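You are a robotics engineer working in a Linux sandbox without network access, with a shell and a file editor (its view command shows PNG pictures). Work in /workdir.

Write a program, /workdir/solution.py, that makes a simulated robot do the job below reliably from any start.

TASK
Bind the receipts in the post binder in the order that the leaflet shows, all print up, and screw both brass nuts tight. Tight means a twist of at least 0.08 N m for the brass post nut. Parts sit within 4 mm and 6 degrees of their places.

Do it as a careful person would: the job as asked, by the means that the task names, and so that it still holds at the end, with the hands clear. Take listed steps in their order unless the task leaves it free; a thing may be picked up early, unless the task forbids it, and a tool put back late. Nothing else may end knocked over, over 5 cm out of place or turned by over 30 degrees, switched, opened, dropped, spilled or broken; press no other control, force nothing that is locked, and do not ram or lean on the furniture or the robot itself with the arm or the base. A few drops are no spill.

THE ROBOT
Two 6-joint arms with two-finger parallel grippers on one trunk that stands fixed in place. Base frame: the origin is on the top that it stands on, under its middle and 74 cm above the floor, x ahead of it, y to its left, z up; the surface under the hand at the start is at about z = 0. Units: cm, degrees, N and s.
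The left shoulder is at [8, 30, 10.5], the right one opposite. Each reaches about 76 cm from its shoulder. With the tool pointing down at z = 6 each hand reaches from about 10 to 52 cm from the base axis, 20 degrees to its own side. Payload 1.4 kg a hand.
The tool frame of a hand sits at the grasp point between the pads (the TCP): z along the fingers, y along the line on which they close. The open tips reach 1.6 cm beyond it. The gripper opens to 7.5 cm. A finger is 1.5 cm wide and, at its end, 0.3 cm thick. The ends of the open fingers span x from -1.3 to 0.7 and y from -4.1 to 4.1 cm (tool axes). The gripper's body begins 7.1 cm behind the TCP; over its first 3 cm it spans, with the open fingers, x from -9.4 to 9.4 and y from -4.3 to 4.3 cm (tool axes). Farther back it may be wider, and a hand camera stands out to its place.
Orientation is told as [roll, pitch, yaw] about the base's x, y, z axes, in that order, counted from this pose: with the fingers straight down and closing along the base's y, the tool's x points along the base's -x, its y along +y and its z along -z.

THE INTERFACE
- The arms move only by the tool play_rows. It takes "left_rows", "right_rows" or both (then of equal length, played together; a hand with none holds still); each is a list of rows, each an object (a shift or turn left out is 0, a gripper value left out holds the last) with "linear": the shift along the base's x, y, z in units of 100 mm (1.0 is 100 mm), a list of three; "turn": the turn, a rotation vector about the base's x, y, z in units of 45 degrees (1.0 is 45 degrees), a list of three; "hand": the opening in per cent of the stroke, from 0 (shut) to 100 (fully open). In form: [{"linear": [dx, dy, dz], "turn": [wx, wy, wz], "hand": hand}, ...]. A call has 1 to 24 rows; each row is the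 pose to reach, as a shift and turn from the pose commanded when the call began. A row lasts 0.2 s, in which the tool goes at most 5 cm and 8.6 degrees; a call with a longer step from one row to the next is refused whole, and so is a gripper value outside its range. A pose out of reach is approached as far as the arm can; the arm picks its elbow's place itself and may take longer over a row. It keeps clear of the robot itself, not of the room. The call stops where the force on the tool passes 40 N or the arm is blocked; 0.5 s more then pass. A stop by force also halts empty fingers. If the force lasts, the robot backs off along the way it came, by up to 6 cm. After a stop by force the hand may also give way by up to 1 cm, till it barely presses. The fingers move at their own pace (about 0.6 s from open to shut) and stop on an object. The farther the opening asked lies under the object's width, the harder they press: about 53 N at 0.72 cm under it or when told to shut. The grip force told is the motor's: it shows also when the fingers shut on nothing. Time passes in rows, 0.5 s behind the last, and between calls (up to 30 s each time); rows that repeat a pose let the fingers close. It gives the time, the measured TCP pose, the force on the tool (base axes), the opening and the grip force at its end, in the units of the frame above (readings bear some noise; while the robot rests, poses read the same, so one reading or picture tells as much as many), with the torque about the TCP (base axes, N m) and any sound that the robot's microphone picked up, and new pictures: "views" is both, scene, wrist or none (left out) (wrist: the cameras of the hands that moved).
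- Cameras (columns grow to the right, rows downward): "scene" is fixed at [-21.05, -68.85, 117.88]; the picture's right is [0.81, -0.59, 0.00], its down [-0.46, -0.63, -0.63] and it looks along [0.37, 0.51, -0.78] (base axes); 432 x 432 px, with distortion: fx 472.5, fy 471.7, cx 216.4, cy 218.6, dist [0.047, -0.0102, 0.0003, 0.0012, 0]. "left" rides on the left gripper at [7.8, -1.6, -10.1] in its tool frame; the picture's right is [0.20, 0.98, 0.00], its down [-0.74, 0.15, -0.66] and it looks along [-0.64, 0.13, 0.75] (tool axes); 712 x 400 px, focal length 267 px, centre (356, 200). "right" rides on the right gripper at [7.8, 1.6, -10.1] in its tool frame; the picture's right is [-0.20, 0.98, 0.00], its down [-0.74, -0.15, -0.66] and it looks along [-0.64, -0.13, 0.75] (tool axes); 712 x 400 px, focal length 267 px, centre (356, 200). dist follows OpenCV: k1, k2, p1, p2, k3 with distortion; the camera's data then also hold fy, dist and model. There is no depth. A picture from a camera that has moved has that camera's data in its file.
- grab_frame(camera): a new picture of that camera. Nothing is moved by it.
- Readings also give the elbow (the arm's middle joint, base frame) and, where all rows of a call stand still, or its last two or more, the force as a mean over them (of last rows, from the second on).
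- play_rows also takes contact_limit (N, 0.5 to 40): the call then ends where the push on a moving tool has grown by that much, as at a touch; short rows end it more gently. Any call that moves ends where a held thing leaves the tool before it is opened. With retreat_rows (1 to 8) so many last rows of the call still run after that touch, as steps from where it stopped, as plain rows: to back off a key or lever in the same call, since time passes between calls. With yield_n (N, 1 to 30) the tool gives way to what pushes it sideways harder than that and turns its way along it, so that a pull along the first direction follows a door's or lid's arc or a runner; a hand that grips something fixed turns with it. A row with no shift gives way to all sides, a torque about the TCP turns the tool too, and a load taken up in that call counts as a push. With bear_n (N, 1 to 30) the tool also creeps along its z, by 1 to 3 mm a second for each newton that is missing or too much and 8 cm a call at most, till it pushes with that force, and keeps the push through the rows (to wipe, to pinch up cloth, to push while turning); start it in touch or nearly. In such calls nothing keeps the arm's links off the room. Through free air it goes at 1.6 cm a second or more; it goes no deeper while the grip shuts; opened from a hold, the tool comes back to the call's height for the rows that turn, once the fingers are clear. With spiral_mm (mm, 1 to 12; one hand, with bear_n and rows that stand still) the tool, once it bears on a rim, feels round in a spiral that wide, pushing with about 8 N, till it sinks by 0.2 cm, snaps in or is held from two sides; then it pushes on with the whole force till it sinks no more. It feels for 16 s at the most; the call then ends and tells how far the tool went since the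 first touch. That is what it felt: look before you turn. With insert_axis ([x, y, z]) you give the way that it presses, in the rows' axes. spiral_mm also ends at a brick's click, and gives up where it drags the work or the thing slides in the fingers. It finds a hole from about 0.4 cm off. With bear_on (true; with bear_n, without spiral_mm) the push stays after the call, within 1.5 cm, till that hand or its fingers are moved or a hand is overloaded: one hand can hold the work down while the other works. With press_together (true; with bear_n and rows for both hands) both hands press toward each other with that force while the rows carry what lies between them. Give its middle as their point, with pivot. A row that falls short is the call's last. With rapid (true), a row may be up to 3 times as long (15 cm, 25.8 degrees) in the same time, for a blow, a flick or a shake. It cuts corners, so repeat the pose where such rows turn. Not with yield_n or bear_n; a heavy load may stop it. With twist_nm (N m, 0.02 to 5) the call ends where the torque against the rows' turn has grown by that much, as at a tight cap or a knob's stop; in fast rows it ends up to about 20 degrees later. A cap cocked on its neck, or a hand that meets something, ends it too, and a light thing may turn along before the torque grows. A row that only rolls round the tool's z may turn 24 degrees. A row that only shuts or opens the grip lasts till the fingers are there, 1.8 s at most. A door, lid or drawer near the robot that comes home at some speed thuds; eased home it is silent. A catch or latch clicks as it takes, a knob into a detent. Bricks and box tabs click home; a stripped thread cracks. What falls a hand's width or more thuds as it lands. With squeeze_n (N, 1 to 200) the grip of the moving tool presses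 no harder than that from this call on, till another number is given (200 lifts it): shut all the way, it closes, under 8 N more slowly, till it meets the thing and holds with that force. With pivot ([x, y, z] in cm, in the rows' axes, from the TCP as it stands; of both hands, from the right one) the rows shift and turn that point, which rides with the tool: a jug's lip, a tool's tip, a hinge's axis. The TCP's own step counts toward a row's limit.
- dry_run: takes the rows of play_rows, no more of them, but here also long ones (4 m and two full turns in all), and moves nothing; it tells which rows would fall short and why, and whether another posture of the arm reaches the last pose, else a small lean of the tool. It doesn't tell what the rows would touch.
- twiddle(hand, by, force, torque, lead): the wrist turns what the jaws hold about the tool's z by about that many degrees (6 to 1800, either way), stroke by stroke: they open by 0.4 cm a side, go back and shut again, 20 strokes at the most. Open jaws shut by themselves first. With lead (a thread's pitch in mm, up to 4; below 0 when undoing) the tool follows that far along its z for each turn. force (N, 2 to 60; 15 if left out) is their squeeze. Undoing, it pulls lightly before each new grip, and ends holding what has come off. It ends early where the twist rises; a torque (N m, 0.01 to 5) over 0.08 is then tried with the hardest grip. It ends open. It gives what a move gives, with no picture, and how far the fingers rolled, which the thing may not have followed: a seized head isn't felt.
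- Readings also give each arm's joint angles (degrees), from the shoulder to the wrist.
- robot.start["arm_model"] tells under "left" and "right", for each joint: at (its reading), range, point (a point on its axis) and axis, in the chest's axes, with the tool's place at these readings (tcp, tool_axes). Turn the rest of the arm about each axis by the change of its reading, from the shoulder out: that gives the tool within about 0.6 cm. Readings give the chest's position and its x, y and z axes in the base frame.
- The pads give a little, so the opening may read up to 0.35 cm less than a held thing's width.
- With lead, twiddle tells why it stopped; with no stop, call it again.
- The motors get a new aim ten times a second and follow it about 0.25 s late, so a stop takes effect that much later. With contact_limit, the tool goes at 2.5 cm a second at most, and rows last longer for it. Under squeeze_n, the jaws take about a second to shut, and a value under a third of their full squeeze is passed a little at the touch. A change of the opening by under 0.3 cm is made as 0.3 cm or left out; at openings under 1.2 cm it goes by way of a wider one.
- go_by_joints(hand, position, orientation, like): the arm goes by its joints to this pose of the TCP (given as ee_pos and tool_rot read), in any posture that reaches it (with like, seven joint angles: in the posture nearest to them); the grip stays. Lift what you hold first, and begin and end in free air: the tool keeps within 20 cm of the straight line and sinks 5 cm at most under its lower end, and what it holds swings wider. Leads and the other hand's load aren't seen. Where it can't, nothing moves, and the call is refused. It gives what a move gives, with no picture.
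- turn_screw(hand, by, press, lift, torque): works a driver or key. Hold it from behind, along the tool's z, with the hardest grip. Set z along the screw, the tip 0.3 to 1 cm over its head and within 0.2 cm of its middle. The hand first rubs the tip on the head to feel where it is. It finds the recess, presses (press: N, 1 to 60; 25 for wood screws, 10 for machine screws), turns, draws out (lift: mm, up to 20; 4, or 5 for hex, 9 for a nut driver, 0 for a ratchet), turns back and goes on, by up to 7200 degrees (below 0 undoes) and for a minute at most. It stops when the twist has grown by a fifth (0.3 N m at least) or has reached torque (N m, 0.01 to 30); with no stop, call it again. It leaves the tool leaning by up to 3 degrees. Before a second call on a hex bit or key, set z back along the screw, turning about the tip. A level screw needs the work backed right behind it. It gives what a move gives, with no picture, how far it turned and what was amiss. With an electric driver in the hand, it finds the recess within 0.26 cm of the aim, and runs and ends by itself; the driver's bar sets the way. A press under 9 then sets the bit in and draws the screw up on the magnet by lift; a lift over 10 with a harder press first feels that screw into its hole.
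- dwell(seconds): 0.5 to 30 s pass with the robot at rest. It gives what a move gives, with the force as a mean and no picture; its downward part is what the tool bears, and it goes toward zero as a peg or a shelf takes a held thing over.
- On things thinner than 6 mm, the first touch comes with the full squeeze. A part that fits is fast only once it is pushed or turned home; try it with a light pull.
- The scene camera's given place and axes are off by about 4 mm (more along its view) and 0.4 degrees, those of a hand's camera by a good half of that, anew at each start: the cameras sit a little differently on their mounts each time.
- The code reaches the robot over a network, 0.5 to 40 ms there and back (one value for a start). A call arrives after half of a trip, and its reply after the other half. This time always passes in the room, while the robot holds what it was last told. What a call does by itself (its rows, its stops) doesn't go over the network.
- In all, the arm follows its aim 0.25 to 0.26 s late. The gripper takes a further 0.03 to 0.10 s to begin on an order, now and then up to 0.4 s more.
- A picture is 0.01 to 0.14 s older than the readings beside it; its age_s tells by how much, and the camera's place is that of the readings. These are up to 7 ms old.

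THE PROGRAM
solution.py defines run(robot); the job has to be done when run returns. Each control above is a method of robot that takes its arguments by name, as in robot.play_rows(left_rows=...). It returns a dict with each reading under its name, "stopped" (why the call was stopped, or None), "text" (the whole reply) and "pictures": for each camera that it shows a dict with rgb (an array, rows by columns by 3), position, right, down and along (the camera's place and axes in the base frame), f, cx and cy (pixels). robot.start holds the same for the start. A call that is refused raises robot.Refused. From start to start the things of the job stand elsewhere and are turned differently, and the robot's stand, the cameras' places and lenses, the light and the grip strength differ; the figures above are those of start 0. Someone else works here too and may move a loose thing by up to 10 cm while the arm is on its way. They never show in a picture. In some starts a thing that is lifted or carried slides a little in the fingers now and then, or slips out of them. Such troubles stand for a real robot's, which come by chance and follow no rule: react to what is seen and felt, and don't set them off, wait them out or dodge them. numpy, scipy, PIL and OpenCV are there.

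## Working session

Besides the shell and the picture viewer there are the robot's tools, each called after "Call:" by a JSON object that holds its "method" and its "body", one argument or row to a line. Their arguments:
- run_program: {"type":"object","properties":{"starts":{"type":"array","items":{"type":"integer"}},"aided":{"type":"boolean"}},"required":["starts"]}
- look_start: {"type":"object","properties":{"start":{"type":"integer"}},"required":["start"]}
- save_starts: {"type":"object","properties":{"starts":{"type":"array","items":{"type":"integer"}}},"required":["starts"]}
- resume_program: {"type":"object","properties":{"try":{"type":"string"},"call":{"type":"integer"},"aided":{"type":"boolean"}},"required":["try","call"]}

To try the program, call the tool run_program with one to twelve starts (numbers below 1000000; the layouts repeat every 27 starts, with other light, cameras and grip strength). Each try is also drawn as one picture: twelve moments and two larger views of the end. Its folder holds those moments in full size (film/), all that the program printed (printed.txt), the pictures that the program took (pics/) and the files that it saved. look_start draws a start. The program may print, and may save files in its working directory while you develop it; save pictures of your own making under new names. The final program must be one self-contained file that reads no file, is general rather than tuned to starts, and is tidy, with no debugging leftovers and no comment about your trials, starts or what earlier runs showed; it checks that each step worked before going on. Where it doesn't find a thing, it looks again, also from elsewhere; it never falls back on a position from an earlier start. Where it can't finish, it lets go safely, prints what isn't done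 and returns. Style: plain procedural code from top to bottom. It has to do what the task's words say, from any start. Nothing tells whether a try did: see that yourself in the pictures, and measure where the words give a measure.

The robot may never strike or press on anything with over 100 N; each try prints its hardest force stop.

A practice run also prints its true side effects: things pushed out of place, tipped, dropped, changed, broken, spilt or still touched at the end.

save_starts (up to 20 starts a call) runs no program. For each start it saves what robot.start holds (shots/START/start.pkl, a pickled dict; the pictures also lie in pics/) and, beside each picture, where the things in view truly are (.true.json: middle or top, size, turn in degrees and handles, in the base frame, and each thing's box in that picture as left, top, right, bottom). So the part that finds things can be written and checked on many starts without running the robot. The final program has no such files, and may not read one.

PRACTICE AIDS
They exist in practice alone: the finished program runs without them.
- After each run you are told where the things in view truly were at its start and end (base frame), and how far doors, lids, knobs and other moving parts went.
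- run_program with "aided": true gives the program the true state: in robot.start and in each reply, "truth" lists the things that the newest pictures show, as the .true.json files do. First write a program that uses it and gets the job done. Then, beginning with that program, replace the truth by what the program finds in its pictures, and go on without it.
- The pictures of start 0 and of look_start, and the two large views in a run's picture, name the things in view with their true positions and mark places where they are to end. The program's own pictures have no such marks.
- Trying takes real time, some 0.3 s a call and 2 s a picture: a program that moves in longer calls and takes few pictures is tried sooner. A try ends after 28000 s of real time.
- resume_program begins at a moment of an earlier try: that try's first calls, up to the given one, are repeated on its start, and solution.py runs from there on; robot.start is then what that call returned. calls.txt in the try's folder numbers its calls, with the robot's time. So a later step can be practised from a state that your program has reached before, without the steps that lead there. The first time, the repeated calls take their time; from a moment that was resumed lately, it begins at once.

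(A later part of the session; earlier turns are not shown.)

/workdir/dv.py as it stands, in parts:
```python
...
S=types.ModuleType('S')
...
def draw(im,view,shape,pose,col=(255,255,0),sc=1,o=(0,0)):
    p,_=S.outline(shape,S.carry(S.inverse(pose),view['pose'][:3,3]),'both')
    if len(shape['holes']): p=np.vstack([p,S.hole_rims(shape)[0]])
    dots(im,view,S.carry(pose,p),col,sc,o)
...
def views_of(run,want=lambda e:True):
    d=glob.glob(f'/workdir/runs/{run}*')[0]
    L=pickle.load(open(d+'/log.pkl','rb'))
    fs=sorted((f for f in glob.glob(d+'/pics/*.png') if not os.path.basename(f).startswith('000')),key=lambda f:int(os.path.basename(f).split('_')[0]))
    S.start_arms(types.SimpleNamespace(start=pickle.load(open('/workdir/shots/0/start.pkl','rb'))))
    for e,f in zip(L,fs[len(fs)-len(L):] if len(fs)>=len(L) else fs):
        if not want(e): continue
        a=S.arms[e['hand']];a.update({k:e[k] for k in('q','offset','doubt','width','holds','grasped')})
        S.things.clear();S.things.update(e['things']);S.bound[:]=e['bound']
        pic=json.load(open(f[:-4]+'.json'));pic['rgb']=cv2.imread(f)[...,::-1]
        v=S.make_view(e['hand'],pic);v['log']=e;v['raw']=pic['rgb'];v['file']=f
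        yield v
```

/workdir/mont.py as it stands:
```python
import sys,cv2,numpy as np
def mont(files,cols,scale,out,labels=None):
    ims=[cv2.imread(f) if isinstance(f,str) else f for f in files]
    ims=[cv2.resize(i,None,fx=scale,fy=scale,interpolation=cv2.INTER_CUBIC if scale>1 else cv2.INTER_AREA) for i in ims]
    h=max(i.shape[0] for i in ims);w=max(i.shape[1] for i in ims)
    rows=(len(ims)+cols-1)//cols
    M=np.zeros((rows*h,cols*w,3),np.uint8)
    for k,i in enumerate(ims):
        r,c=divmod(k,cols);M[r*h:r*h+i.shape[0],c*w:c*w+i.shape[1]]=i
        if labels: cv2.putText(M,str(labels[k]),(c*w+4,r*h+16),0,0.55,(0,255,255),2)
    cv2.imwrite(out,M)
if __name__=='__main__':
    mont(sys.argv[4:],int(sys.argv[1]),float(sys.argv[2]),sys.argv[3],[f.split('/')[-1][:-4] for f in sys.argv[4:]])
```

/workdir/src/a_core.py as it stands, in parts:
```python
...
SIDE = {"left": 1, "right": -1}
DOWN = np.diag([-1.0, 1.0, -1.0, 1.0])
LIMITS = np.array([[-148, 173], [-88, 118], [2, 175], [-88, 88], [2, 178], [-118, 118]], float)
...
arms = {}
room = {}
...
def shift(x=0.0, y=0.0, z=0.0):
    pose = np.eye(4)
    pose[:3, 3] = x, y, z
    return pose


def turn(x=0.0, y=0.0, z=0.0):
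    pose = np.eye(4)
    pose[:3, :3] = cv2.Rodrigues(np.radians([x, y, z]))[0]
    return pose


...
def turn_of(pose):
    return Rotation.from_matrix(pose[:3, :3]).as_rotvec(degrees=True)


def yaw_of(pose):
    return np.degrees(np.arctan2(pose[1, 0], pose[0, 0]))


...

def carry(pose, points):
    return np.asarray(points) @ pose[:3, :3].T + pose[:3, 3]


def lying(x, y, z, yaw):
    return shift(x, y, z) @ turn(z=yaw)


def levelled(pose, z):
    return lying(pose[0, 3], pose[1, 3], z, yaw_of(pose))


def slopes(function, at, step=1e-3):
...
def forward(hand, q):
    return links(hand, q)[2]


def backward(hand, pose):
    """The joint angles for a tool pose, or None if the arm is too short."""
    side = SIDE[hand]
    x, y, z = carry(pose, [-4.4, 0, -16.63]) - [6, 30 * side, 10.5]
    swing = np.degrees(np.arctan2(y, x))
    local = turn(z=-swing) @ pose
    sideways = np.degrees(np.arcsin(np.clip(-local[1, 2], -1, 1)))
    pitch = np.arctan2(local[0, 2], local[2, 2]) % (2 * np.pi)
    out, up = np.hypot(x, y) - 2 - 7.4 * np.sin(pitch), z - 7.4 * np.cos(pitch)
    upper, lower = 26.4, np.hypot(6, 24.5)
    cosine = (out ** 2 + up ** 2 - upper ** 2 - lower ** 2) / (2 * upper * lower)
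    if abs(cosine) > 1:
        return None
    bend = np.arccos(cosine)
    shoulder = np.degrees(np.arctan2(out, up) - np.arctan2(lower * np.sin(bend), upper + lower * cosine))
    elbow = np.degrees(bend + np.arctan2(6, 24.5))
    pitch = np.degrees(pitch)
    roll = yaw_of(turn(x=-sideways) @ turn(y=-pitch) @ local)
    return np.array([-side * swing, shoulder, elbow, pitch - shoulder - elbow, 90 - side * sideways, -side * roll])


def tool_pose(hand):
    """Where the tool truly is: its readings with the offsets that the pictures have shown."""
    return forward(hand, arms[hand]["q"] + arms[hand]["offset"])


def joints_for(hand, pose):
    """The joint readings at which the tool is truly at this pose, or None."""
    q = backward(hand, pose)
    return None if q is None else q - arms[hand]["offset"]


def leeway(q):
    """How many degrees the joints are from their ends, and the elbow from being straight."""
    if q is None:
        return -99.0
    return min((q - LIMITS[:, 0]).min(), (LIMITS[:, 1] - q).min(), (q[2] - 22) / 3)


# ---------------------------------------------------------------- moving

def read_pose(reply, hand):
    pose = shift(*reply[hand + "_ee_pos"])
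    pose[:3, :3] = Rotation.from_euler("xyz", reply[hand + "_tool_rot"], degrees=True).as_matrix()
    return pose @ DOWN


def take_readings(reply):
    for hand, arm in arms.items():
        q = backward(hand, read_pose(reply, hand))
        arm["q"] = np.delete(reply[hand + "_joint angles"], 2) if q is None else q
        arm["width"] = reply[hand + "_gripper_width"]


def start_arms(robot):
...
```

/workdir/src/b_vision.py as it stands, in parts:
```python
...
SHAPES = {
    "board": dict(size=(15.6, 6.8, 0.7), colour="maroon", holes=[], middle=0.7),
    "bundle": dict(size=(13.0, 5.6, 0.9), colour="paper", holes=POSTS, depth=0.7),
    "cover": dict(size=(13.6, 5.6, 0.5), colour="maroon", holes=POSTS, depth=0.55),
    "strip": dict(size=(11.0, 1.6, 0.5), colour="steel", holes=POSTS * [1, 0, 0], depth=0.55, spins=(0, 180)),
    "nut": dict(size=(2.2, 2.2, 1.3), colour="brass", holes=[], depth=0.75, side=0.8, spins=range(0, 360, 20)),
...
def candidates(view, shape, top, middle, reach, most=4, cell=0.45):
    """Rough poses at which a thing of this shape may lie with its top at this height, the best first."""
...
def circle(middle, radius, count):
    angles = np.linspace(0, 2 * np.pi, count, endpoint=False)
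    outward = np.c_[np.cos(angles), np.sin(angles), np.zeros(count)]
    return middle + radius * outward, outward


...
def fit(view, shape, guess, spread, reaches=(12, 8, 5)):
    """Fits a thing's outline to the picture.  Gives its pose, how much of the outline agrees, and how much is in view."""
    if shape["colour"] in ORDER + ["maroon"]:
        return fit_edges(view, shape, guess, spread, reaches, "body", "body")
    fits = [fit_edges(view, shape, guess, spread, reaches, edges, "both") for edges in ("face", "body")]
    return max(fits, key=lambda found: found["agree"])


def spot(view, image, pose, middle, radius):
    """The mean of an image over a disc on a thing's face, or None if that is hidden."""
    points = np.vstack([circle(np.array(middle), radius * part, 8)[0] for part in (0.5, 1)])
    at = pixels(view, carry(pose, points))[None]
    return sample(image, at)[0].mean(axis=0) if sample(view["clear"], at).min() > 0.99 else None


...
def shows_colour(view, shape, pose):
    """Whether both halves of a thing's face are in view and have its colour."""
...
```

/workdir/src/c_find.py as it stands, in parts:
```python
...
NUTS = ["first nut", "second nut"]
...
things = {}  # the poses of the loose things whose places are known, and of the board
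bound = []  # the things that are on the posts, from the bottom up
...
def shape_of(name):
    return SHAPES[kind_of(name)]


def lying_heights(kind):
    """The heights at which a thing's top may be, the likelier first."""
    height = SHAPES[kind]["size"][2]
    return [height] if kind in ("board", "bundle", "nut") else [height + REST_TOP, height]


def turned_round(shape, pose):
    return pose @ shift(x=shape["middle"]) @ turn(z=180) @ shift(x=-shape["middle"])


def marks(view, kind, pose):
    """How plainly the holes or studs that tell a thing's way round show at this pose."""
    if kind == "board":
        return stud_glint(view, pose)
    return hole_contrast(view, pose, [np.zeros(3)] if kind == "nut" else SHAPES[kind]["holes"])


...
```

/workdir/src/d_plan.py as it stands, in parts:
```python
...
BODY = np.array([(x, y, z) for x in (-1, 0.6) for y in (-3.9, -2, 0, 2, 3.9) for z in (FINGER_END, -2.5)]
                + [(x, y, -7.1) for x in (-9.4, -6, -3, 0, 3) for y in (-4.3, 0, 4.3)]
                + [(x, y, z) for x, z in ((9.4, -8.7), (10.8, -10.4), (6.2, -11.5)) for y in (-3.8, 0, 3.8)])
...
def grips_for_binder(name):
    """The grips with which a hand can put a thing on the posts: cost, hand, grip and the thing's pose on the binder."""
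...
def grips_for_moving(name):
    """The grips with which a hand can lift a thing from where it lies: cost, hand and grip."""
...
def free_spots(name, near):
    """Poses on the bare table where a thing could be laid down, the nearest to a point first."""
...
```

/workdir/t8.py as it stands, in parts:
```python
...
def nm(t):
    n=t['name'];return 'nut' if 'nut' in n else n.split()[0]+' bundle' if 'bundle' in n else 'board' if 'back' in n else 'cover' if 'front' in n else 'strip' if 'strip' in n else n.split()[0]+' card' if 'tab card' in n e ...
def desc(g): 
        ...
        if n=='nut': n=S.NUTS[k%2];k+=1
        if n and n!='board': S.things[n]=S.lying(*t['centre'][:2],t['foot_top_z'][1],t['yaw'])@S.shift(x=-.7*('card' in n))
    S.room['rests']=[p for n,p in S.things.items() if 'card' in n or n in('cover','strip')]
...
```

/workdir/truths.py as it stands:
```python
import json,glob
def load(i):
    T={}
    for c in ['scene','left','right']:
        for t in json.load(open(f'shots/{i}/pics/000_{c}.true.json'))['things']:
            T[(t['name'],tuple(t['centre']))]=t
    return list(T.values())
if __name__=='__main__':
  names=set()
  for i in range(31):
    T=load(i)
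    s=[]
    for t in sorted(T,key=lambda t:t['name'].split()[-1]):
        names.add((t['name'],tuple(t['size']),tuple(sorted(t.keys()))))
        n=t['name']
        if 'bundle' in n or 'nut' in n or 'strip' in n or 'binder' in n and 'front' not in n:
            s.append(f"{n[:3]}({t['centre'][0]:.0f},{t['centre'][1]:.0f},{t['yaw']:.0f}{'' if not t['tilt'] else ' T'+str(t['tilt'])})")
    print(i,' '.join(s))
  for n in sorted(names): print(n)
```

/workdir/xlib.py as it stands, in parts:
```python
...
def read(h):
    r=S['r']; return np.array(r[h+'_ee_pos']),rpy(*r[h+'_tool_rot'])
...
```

View /workdir/v/a.png

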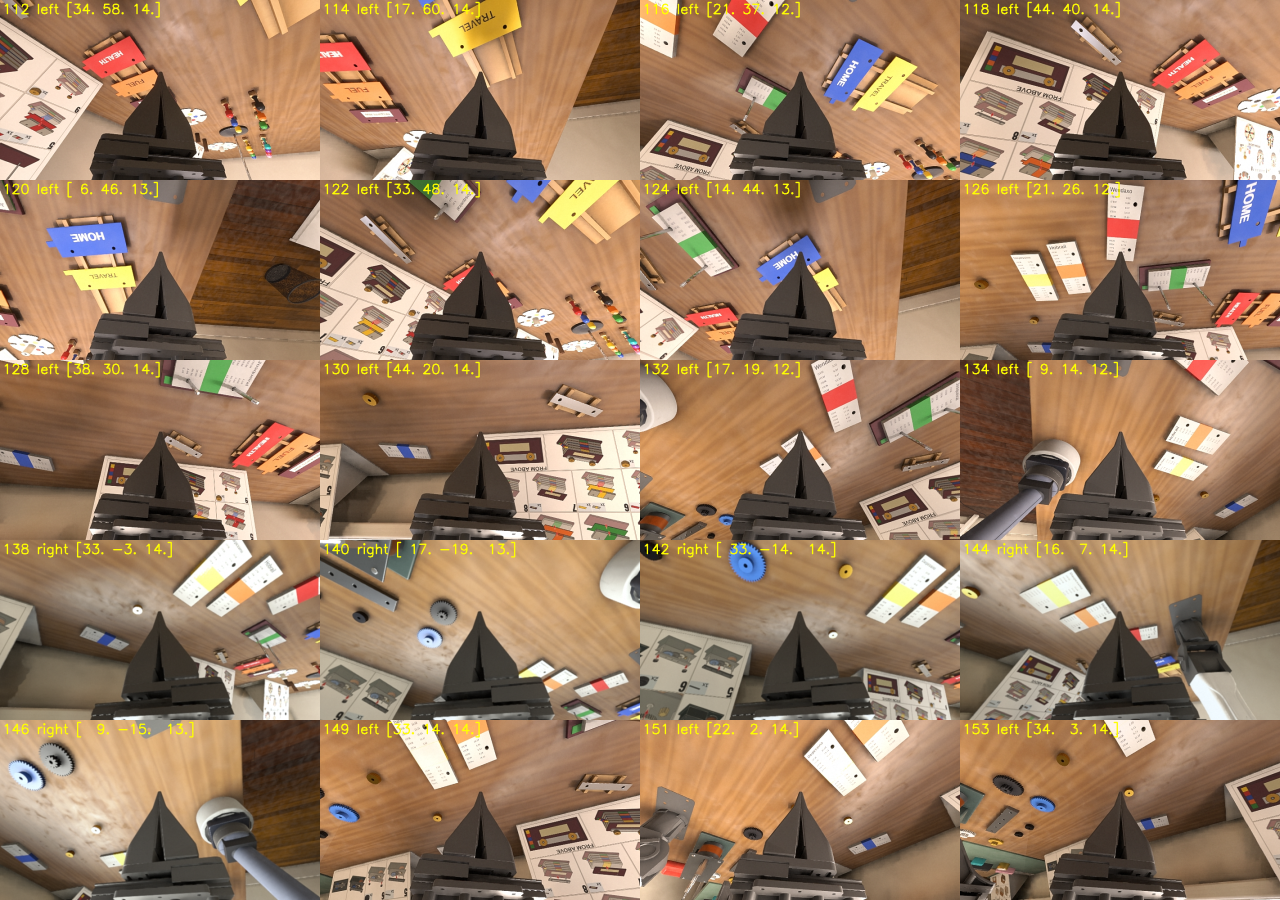

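```bash
cd /workdir; cat > lay.py <<'E'
from dv import *
import truths
def nm(t):
    n=t['name'];return 'nut' if 'nut' in n else n.split()[0]+' bundle' if 'bundle' in n else 'board' if 'back' in n else 'cover' if 'front' in n else 'strip' if 'strip' in n else n.split()[0]+' card' if 'tab card' in n else None
COL=dict(green=(0,160,0),orange=(0,140,255),blue=(255,80,0),red=(0,0,255),yellow=(0,210,230),cover=(90,30,120),board=(90,30,120),strip=(120,120,120),first=(0,120,160),second=(0,120,160))
def px(p): return np.int32(np.c_[(80-p[...,1])*2.6,(70-p[...,0])*2.6]*8)
def plot(label,extra=()):
    im=np.full((200,416,3),255,np.uint8)
    for y in(30,-30):
        for r in(7,18,48): cv2.circle(im,tuple(px(np.array([[6,y]]))[0]),int(r*2.6*8),(200,200,200),1,cv2.LINE_AA,3)
    m=S.room['middle'];cv2.line(im,*map(tuple,px(np.array([[54.5,m-21],[54.5,m+21]]))),(0,0,0),2,cv2.LINE_AA,3)
    for n,p in list(S.things.items())+list(extra):
        L,W,_=S.shape_of(n)['size'];P=S.carry(p,[(a*L/2,b*W/2,0) for a,b in((-1,-1),(1,-1),(1,1),(-1,1))]);c=COL[n.split()[0]]
        (cv2.fillPoly(im,[px(P)],c,cv2.LINE_AA,3) if 'bundle' not in n else cv2.polylines(im,[px(P)],True,c,2,cv2.LINE_AA,3))
        if L>5: cv2.circle(im,tuple(px(S.carry(p,[(4.5,1.7,0)]))[0]),16,(0,0,0),-1,cv2.LINE_AA,3)
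    cv2.putText(im,label,(3,14),0,.5,(0,0,0),1);return im
def load_layout(i):
    S.start_arms(types.SimpleNamespace(start=pickle.load(open('/workdir/shots/0/start.pkl','rb'))));S.things.clear();S.bound.clear()
    f=f'/workdir/layouts/{i%27}.json';T=json.load(open(f)) if os.path.exists(f) else truths.load(i)
    b=[t for t in T if nm(t)=='board'];yb=b[0]['centre'][1] if b else Y[i]
    S.room.update({'moved':set(),'rests':[],'no nut':[],'failed':[],'middle':yb+.7,'hints':[],'lost at':{}});S.things['board']=S.lying(32.5,yb+.7,.7,-90)
    k=0
    for t in T:
        n=nm(t)
        if n=='nut': n=S.NUTS[k%2];k+=1
        if n and n!='board': S.things[n]=S.lying(*t['centre'][:2],t['foot_top_z'][1],t['yaw'])@S.shift(x=-.7*('card' in n))
    S.room['rests']=[p for n,p in S.things.items() if 'card' in n or n in('cover','strip')]
    return yb
Y={0:2.4,1:-2.6,2:-12.6,3:7.4,4:-12.6,5:27.4,6:17.4,7:17.4,8:-12.6,11:37.4,14:-22.6,17:37.4,21:-22.6,23:-22.6,25:12.4,9:2.4,12:-2.6,13:2.4,15:-7.6,16:-7.6,18:2.4,19:-2.6,20:-7.6,22:7.4,24:2.4,26:7.4,10:2.4}
if __name__=='__main__':
    ims=[]
    for i in range(27):
        yb=load_layout(i);ims.append(plot(f'{i} {yb} n{len(S.things)}'))
    mont(ims,4,1,'v/a.png')
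E
python3 lay.py
```

```text
(no output)
```

View /workdir/v/a.png

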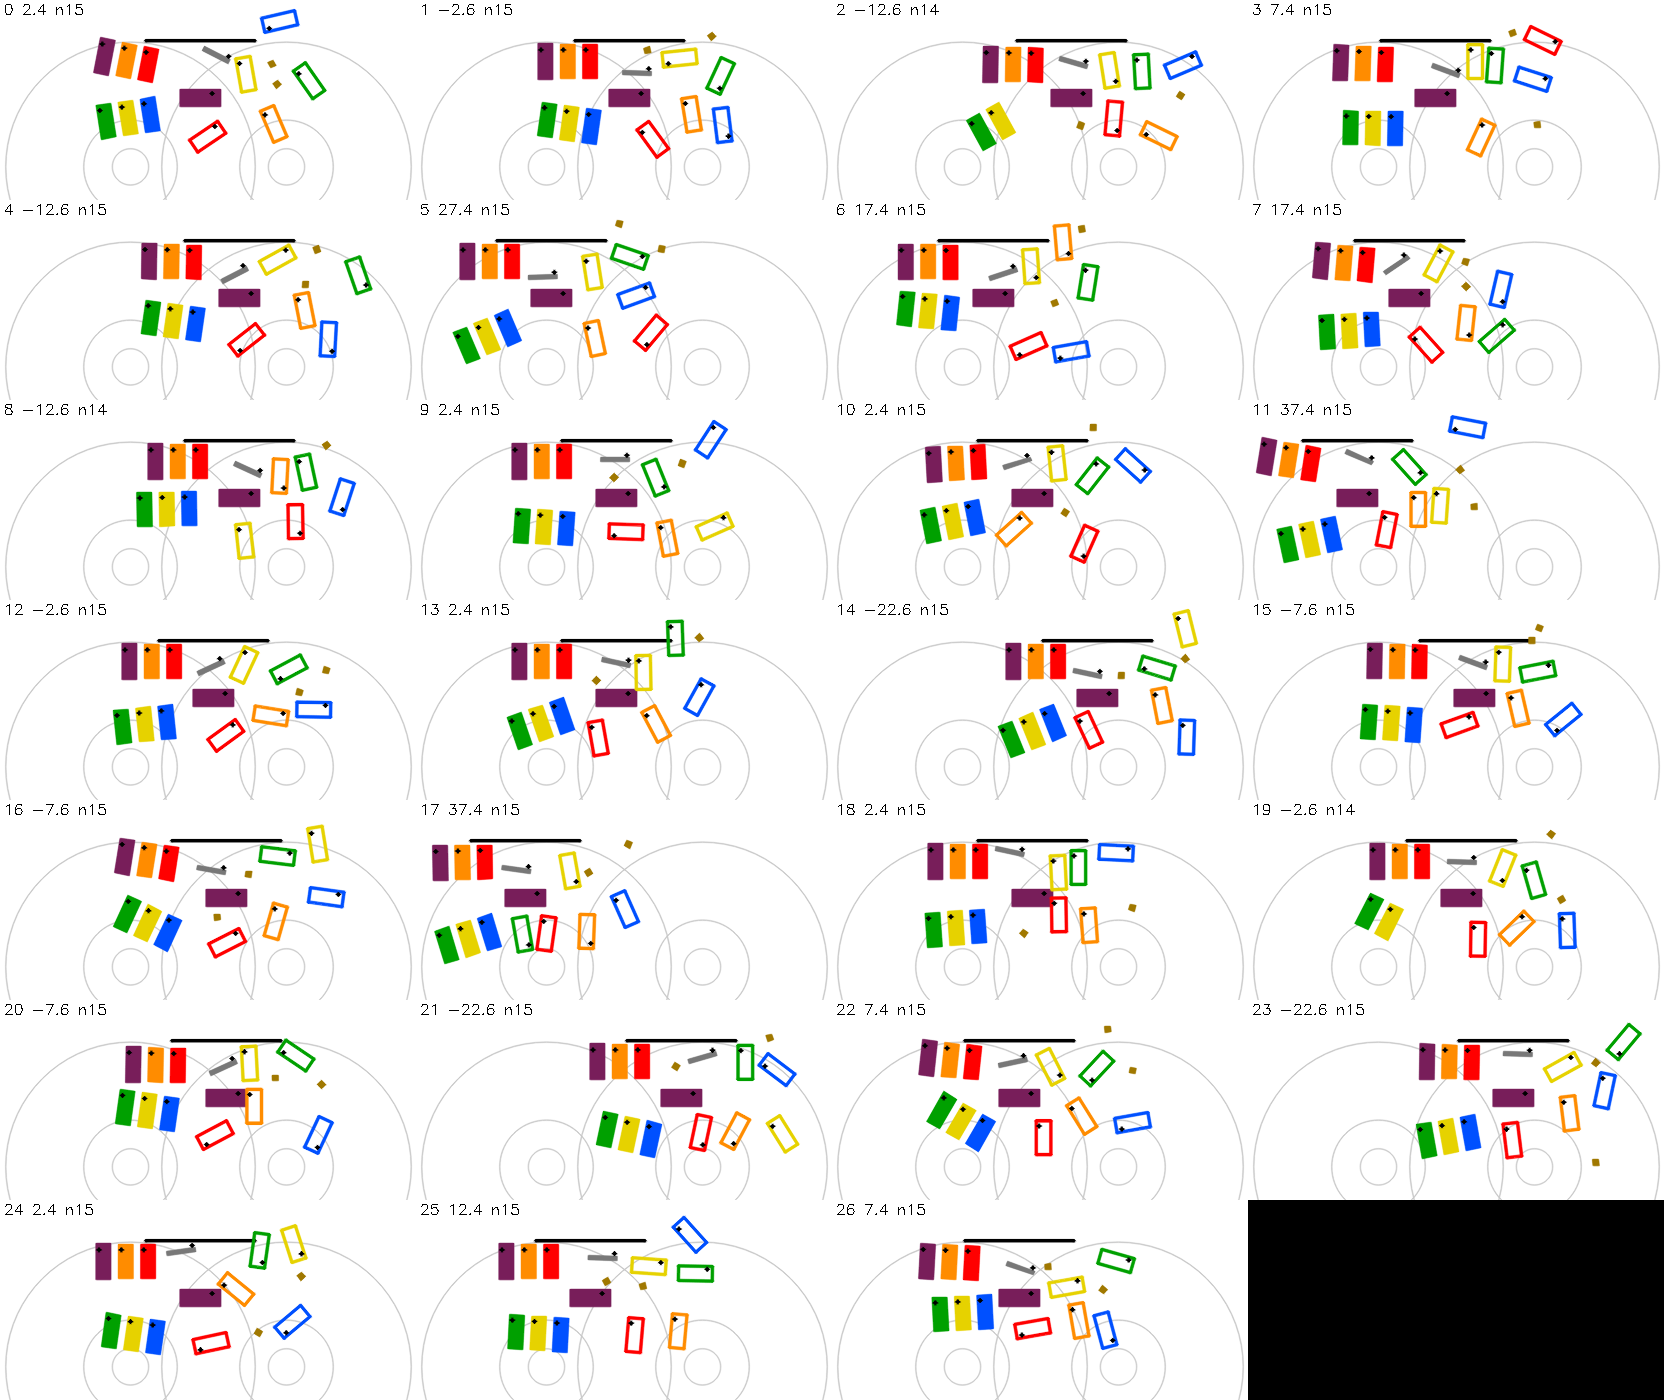

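```bash
cd /workdir; ls runs/017_start5/*.pkl runs/017_start24/*.pkl; cat > t11.py <<'E'
from lay import *
def restore(run,n):
    S.start_arms(types.SimpleNamespace(start=pickle.load(open('/workdir/shots/0/start.pkl','rb'))))
    a,t,b,r=pickle.load(open(glob.glob(f'/workdir/runs/{run}/state_{n}.pkl')[0],'rb'));S.arms.update(a);S.things.clear();S.things.update(t);S.bound[:]=b;S.room.update(r)
if __name__=='__main__':
  ims=[]
  for run,n,name in(('017_start5',127,'green bundle'),('017_start24',73,'green card')):
    restore(run,n);ims.append(plot(run,[('strip',p) for p in S.room['rests']]))
    G=S.grips_for_binder(name);print([(round(c),h) for c,h,g,_ in G],[(round(c),h) for c,h,g in S.grips_for_moving(name)][:12],len(list(S.free_spots(name,S.things[name][:2,3]))))
    print({h:S.arms[h]['offset'] for h in S.arms})
  mont(ims,2,1.5,'v/a.png')
E
python3 t11.py; grep -v '^  ' runs/017_start24/calls.txt | sed -n 70,82p | cut -c1-200
```

```text
runs/017_start24/log.pkl
runs/017_start24/state_104.pkl
runs/017_start24/state_73.pkl
runs/017_start24/state_79.pkl
runs/017_start24/state_84.pkl
runs/017_start24/state_89.pkl
runs/017_start24/state_94.pkl
runs/017_start24/state_99.pkl
runs/017_start5/log.pkl
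runs/017_start5/state_107.pkl
runs/017_start5/state_117.pkl
runs/017_start5/state_127.pkl
runs/017_start5/state_25.pkl
runs/017_start5/state_68.pkl
runs/017_start5/state_77.pkl
runs/017_start5/state_87.pkl
runs/017_start5/state_97.pkl
[(5, 'left'), (5, 'left'), (9, 'left'), (10, 'left'), (10, 'left'), (10, 'left'), (13, 'left'), (15, 'left'), (15, 'left'), (16, 'left'), (18, 'left'), (20, 'left'), (23, 'left'), (29, 'left')] [(4, 'right'), (8, 'right'), (8, 'right'), (8, 'right'), (9, 'right'), (12, 'right'), (12, 'right'), (12, 'right'), (13, 'right'), (13, 'right'), (14, 'right'), (15, 'right')] 12
{'left': array([ 0.  , -1.47,  1.85,  2.72, -0.91,  2.03]), 'right': array([ 0.  ,  0.08, -0.22,  2.7 , -0.41,  0.96])}
[(5, 'left'), (8, 'left'), (12, 'left'), (13, 'left'), (15, 'right'), (16, 'left'), (17, 'right'), (20, 'right'), (20, 'left'), (27, 'left')] [(18, 'left'), (23, 'left'), (28, 'left')] 4
{'left': array([ 0.  , -0.84,  1.28,  3.98, -0.61,  0.62]), 'right': array([ 0.  ,  0.51, -0.22, -2.09, -0.46, -0.24])}
70 159.9 s play_rows
71 161.0 s play_rows
72 165.8 s play_rows
73 165.8 s grab_frame
74 171.5 s play_rows
75 173.4 s play_rows
76 175.3 s play_rows
77 176.0 s play_rows
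78 177.3 s play_rows
79 178.3 s play_rows
80 180.3 s play_rows
81 181.8 s play_rows
82 182.6 s play_rows
```

View /workdir/v/a.png

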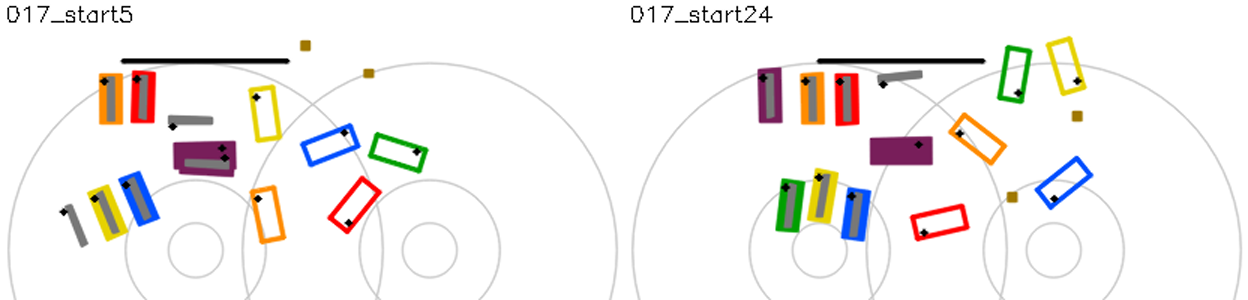

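```bash
cd /workdir
cat > t12.py <<'E'
from lay import *
load_layout(0)
for lean in (0,8,16,24,32,40,48):
    out=[]
    for z in (0.2,4.7):
      for least in (0,2,4):
        best=[r for r in np.arange(10,75,.5) if S.leeway(S.joints_for('left',S.shift(6+r,30,z)@S.turn(y=-lean)@S.DOWN@S.shift(.2,0,-1.6)))>least]
        out.append((best[0],best[-1]))
    P=S.carry(S.shift(0,0,0.2)@S.turn(y=-lean)@S.DOWN@S.shift(.2,0,-1.6),S.BODY[20:])
    print(lean,np.array(out).tolist(),P[:,2].min().round(1))
E
python3 t12.py
```

```text
0 [[10.0, 46.5], [10.0, 46.5], [10.0, 46.0], [10.0, 44.0], [10.0, 43.5], [10.0, 43.0]] 8.9
8 [[10.0, 50.0], [10.0, 50.0], [10.0, 49.5], [10.0, 48.5], [10.0, 48.0], [10.0, 48.0]] 8.4
16 [[10.0, 54.0], [10.0, 53.5], [10.0, 53.0], [10.0, 52.0], [10.0, 52.0], [10.0, 51.5]] 7.5
24 [[10.0, 57.5], [10.0, 57.5], [10.0, 57.0], [10.0, 56.0], [10.0, 56.0], [10.0, 55.5]] 5.7
32 [[10.0, 61.5], [10.0, 61.0], [10.0, 60.5], [10.0, 60.0], [10.0, 59.5], [10.0, 59.0]] 3.8
40 [[12.0, 65.0], [12.0, 65.0], [12.5, 64.5], [10.0, 64.0], [10.0, 63.5], [10.5, 63.0]] 1.9
48 [[15.5, 68.5], [16.0, 68.0], [21.0, 68.0], [13.5, 67.5], [14.0, 67.0], [14.5, 66.5]] -0.0
```

```bash
cd /workdir; cat > t13.py <<'E'
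import truths,json
for i in range(31):
    T=truths.load(i)
    b=[t['centre'][1] for t in T if 'back board' in t['name']]
    o={t['name']:t['centre'][:2] for t in T if not any(k in t['name'] for k in('bundle','nut','card','binder','strip'))}
    c=[round(t['centre'][1],1) for t in T if 'orange tab' in t['name']]
    print(i,b,c,o if i<3 else len(o))
print(json.load(open('shots/3/pics/000_scene.true.json')).keys())
E
python3 t13.py | cut -c1-400; grep -h ' top ' runs/017_start{0,5,11}/notes.txt | awk '{for(i=1;i<=NF;i++) if($i=="ag") printf "%s/%s ", $(i+1),$(i+3)}'; echo; grep -h ' studs ' runs/017_start{0,5,11}/notes.txt | sed 's/.*\] \[\(.*\)\] \[.*/\1/' | tr '\n' '|'
```

```text
0 [] [31.4] {}
1 [] [21.8] {'small red stamp': [30.5, 46.5]}
2 [] [10.5] {'small red stamp': [30.5, 36.5], 'small stamp wheel': [45.0, 40.5], 'small blue stamp': [30.5, 43.5]}
3 [] [35.9] 0
4 [] [14.2] 2
5 [27.4] [51.8] 1
6 [17.4] [43.2] 1
7 [17.4] [43.2] 1
8 [] [11.8] 3
9 [] [31.8] 0
10 [] [32.5] 0
11 [37.4] [64.4] 1
12 [] [21.8] 0
13 [] [31.8] 0
14 [] [1.8] 2
15 [] [22.8] 0
16 [] [23.6] 0
17 [] [62.3] 1
18 [] [31.8] 0
19 [] [21.8] 1
20 [] [20.3] 0
21 [] [1.8] 2
22 [] [34.6] 0
23 [] [2.7] 2
24 [] [31.8] 0
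25 [12.4] [36.8] 0
26 [] [35.0] 0
27 [] [31.4] 0
28 [] [21.8] 1
29 [] [10.5] 2
30 [] [35.9] 0
dict_keys(['time_s', 'things'])
0.87/0.90 0.84/0.82 0.96/0.88 0.95/0.81 0.95/0.83 0.96/0.79 0.97/0.82 0.98/1.00 0.95/0.88 0.94/0.72 0.96/1.00 0.97/0.93 0.96/0.84 0.97/0.80 0.97/0.78 0.73/0.81 0.77/0.82 0.97/0.88 0.92/0.92 0.87/0.85 1.00/0.97 0.99/0.96 0.99/0.89 
0.66 0.65|0.72 0.77|0.61 0.77|0.76 0.61|0.74 0.69|0.63 0.57|0.57 0.74|0.62 0.71|0.73 0.72|0.63 0.52|0.49 0.71|0.64 0.7 |0.73 0.67|0.61 0.73|0.58 0.69|0.18 0.59|0.43 0.57|0.37 0.61|0.64 0.69|0.66 0.74|0.6  0.73|0.64 0.65|0.66 0.47|
```

```bash
cd /workdir; cp -r src src_v1; python3 - <<'E'
import re
p='src/a_core.py';s=open(p).read()
a=s.index('def backward(hand, pose):');b=s.index('def tool_pose(hand):')
s=s[:a]+'''def backward(hand, pose):
    """The joint angles for a tool pose, or for each of many.  Where the arm is too short, the elbow's is far past its end."""
    side = SIDE[hand]
    x, y, z = (pose[..., :3, :] @ [-4.4, 0, -16.63, 1] - [6, 30 * side, 10.5]).T
    ahead, left, up = (pose[..., row, :3].T for row in range(3))
    swing = np.arctan2(y, x)
    radial, across = ahead * np.cos(swing) + left * np.sin(swing), left * np.cos(swing) - ahead * np.sin(swing)
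    sideways, pitch = np.arcsin(np.clip(-across[2], -1, 1)), np.arctan2(radial[2], up[2]) % (2 * np.pi)
    out, rise = np.hypot(x, y) - 2 - 7.4 * np.sin(pitch), z - 7.4 * np.cos(pitch)
    upper, lower = 26.4, np.hypot(6, 24.5)
    cosine = (out ** 2 + rise ** 2 - upper ** 2 - lower ** 2) / (2 * upper * lower)
    bend = np.arccos(np.clip(cosine, -1, 1)) - (cosine > 1)
    shoulder = np.arctan2(out, rise) - np.arctan2(lower * np.sin(bend), upper + lower * cosine)
    elbow = bend + np.arctan2(6, 24.5)
    sine, cosine = np.sin(pitch), np.cos(pitch)
    roll = np.arctan2(across[0] * np.cos(sideways) + (radial[0] * sine + up[0] * cosine) * np.sin(sideways), radial[0] * cosine - up[0] * sine)
    return np.degrees([-side * swing, shoulder, elbow, pitch - shoulder - elbow, np.pi / 2 - side * sideways, -side * roll]).T


'''+s[b:]
a=s.index('def joints_for(hand, pose):');b=s.index('# ---------------------------------------------------------------- moving')
s=s[:a]+'''def joints_for(hand, pose):
    """The joint readings at which the tool is truly at this pose."""
    return backward(hand, pose) - arms[hand]["offset"]


def leeway(q):
    """How many degrees the joints are from their ends, and the elbow from being straight."""
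    return np.minimum(np.minimum(q - LIMITS[:, 0], LIMITS[:, 1] - q).min(axis=-1), (q[..., 2] - 22) / 3)


'''+s[b:]
s=s.replace('''        q = backward(hand, read_pose(reply, hand))
        arm["q"] = np.delete(reply[hand + "_joint angles"], 2) if q is None else q
''','''        arm["q"] = backward(hand, read_pose(reply, hand))
''')
s=s.replace('''def carry(pose, points):
    return np.asarray(points) @ pose[:3, :3].T + pose[:3, 3]
''','''def carry(pose, points):
    return np.asarray(points) @ pose[:3, :3].T + pose[:3, 3]


def carry_each(poses, points):
    return np.asarray(points) @ poses[..., :3, :3].swapaxes(-1, -2) + poses[..., None, :3, 3]


def apart(first, second):
    """How far two poses are from each other, seen from above."""
    return np.linalg.norm((first - second)[..., :2, 3], axis=-1)
''')
open(p,'w').write(s)
E
cat > t14.py <<'E'
from lay import *
load_layout(0)
rng=np.random.default_rng(0);Q=rng.uniform([-90,0,30,-60,50,-110],[90,60,120,80,130,110],(200,6))
for h in S.SIDE:
    P=np.array([S.forward(h,q) for q in Q]);B=S.backward(h,P);ok=np.abs(B-Q).max(1)<1e-6;print(ok.mean(),np.abs(S.backward(h,P[0])-B[0]).max(),S.backward(h,P.reshape(10,20,4,4)).shape,np.abs(S.backward(h,P.reshape(10,20,4,4)).reshape(-1,6)-B).max())
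print(S.leeway(S.backward('left',S.shift(70,30,3)@S.DOWN)))
E
python3 t14.py
```

```text
0.985 0.0 (10, 20, 6) 0.0
0.985 0.0 (10, 20, 6) 0.0
-46.21989892003097
```

```bash
cd /workdir; cat > why.py <<'E'
from dv import *
from lay import nm
# why.py RUN kind n n n : candidates and fit quality
run,kind=sys.argv[1:3];ns=[int(x) for x in sys.argv[3:]];ims=[]
for v in views_of(run,lambda e:e['n'] in ns):
    sh=S.SHAPES[kind];mid=v['pose'][:3,3]+22*v['pose'][:3,2];im=v['raw'][...,::-1].copy()
    for g in S.candidates(v,sh,S.lying_heights(kind)[0],mid,26,5):
        g=g[0] if isinstance(g,tuple) else g
        f=S.fit(v,sh,g,{"nut": [1, 1, 0.2, 1, 1, 0.1], "strip": [1, 1, 0.7, 1, 3, 5]}.get(kind,[1,1,1,4,4,5]));o=S.turned_round(sh,f['pose'])
        col=(S.shows_colour(v,sh,g),S.shows_colour(v,sh,f['pose'])) if sh['colour'] in S.HUES else ''
        print(v['log']['n'],g[:3,3],round(S.yaw_of(g)),'->',f['pose'][:3,3],S.turn_of(f['pose']),'ag %.2f seen %.2f marks %.2f %.2f'%(f['agree'],f['seen'],S.marks(v,kind,f['pose']),S.marks(v,kind,o)),col,S.spot(v,v['hue'],f['pose'],(0,-2,0),.3))
        draw(im,v,sh,f['pose'])
    ims.append(im)
mont(ims,2,1,'v/a.png')
E
python3 why.py 017_start11 'orange card' 112 114 118;python3 why.py 017_start11 'cover' 114 118; python3 why.py 017_start11 'orange card' 114 118 >/dev/null
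```

```text
114 [43.71 76.55  1.8 ] 20 -> [45.56 74.37  4.58] [-35.92  22.32  27.58] ag 0.50 seen 1.00 marks 0.03 0.04 (False, False) [0.59 0.01]
118 [62.51 30.41  1.8 ] 0 -> [63.12 29.78  1.43] [-4.63  8.29 -4.3 ] ag 0.59 seen 1.00 marks 0.02 0.16 (False, True) [ 0.33 -0.09]
118 [62.51 19.16  1.8 ] 160 -> [63.54 19.11  1.35] [  8.87  20.23 152.38] ag 0.53 seen 1.00 marks 0.09 0.02 (False, True) [ 0.37 -0.36]
```

View /workdir/v/a.png

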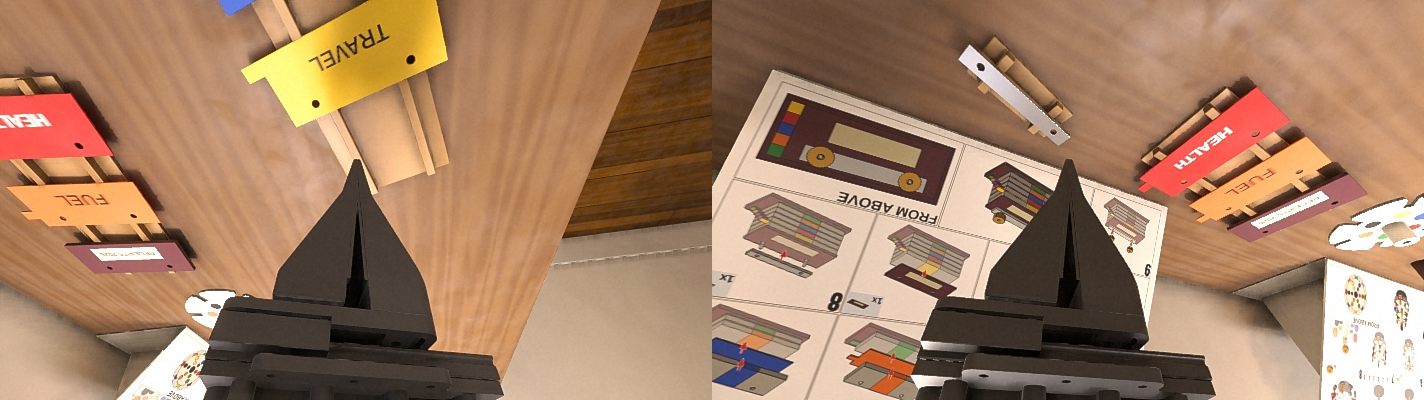

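```bash
cd /workdir; cat t6.py; cat > t15.py <<'E'
from dv import *
for v in views_of('017_start11',lambda e:e['n'] in (114,118)):
    pts={114:[(50,197),(150,215),(60,172),(170,170),(250,230),(520,120),(110,265),(70,110),(400,40)],118:[(1300-712,155),(1215-712,205),(1290-712,135),(1320-712,110),(1150-712,60),(850-712,30),(1260-712,225),(1260-712,110),(1210-712,108)]}[v['log']['n']]
    for x,y in pts: print((x,y),v['raw'][y-1:y+2,x-1:x+2].mean((0,1)).round(),v['hue'][y-1:y+2,x-1:x+2].mean((0,1)),v['light'][y,x].round(2))
E
python3 t15.py
```

```text
from dv import *
import truths,collections
from xv import truth_of
st=collections.defaultdict(list);t0=time.time();bad=[]
def do(v,T,tag):
    mid=v['pose'][:3,3]+v['pose'][:3,2]*[15,15,0]
    for n,sh in S.SHAPES.items():
        for f in S.sightings(v,n,mid,26):
            key={'board':'back','cover':'front'}.get(n,n.replace(' card',' tab'))
            d=[(np.linalg.norm(S.carry(f['pose'],[sh['middle']+.7*('card' in n),0,0])[:2]-t['centre'][:2]),S.wrap(S.yaw_of(f['pose'])-t['yaw'])) for t in T if key in t['name']]+[(99,0)]
            ok=min(d)[0]<4 and (abs(min(d)[1])<15 or n in('nut','strip'))
            st[n,bool(ok)].append((f['agree'],f['seen'],f['marks'],f['pose'][2,3]-S.lying_heights(n)[0],np.degrees(np.arccos(f['pose'][2,2]))))
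            if not ok:
                im=bgr(v);draw(im,v,sh,f['pose']);bad.append((im,f'{tag} {n} {f["marks"]:.1f} {f["agree"]:.2f} {min(d)[0]:.0f} {min(d)[1]:.0f}'))
for i in range(31):
    r=pickle.load(open(f'shots/{i}/start.pkl','rb'));T=truths.load(i);S.start_arms(types.SimpleNamespace(start=r))
    for h in S.arms: do(S.make_view(h,r['pictures'][h]),T,i)
for run in ['007_start0','007_start3']:
  L=pickle.load(open(f'runs/{run}/log.pkl','rb'));T=truth_of(L);S.start_arms(types.SimpleNamespace(start=L[0][1]))
  for tag,r in L[1::2]:
    for h,pic in r.get('pictures',{}).items():
        if h!='scene': S.take_readings(r);do(S.make_view(h,pic),T,run)
print(time.time()-t0)
for k,x in sorted(st.items()):
    x=np.array(x);print(k,len(x),'min',x.min(0),'med',np.median(x,0),'max',x.max(0))
print(len(bad));mont([b[0] for b in bad[:12]],3,.65,'v/a.png',[b[1] for b in bad[:12]])
(50, 197) [255. 175. 100.] [ 0.36 -0.52] 0.09
(150, 215) [254. 188. 118.] [ 0.29 -0.44] 0.17
(60, 172) [230. 169. 112.] [ 0.29 -0.38] 0.2
(170, 170) [196. 144. 106.] [ 0.29 -0.28] 0.03
(250, 230) [195. 145. 108.] [ 0.28 -0.27] 0.03
(520, 120) [186. 136.  95.] [ 0.3  -0.33] 0.01
(110, 265) [170. 107. 108.] [0.44 0.01] 0.14
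(70, 110) [254.  84.  78.] [ 1.03 -0.07] -0.15
(400, 40) [201. 150.  39.] [ 0.28 -1.19] -0.74
(588, 155) [255. 187. 114.] [ 0.3  -0.46] 0.09
(503, 205) [254. 178. 102.] [ 0.34 -0.52] 0.11
(578, 135) [73. 43. 30.] [ 0.46 -0.29] -1.07
(608, 110) [179. 129.  96.] [ 0.31 -0.27] -0.13
(438, 60) [194. 155. 131.] [ 0.22 -0.16] 0.2
(138, 30) [102.  72.  53.] [ 0.31 -0.27] -0.08
(548, 225) [255. 255. 250.] [ 0.   -0.02] 0.93
(548, 110) [254.  91.  83.] [ 0.96 -0.08] -0.22
(498, 108) [136.  94.  56.] [ 0.36 -0.51] -0.73
```

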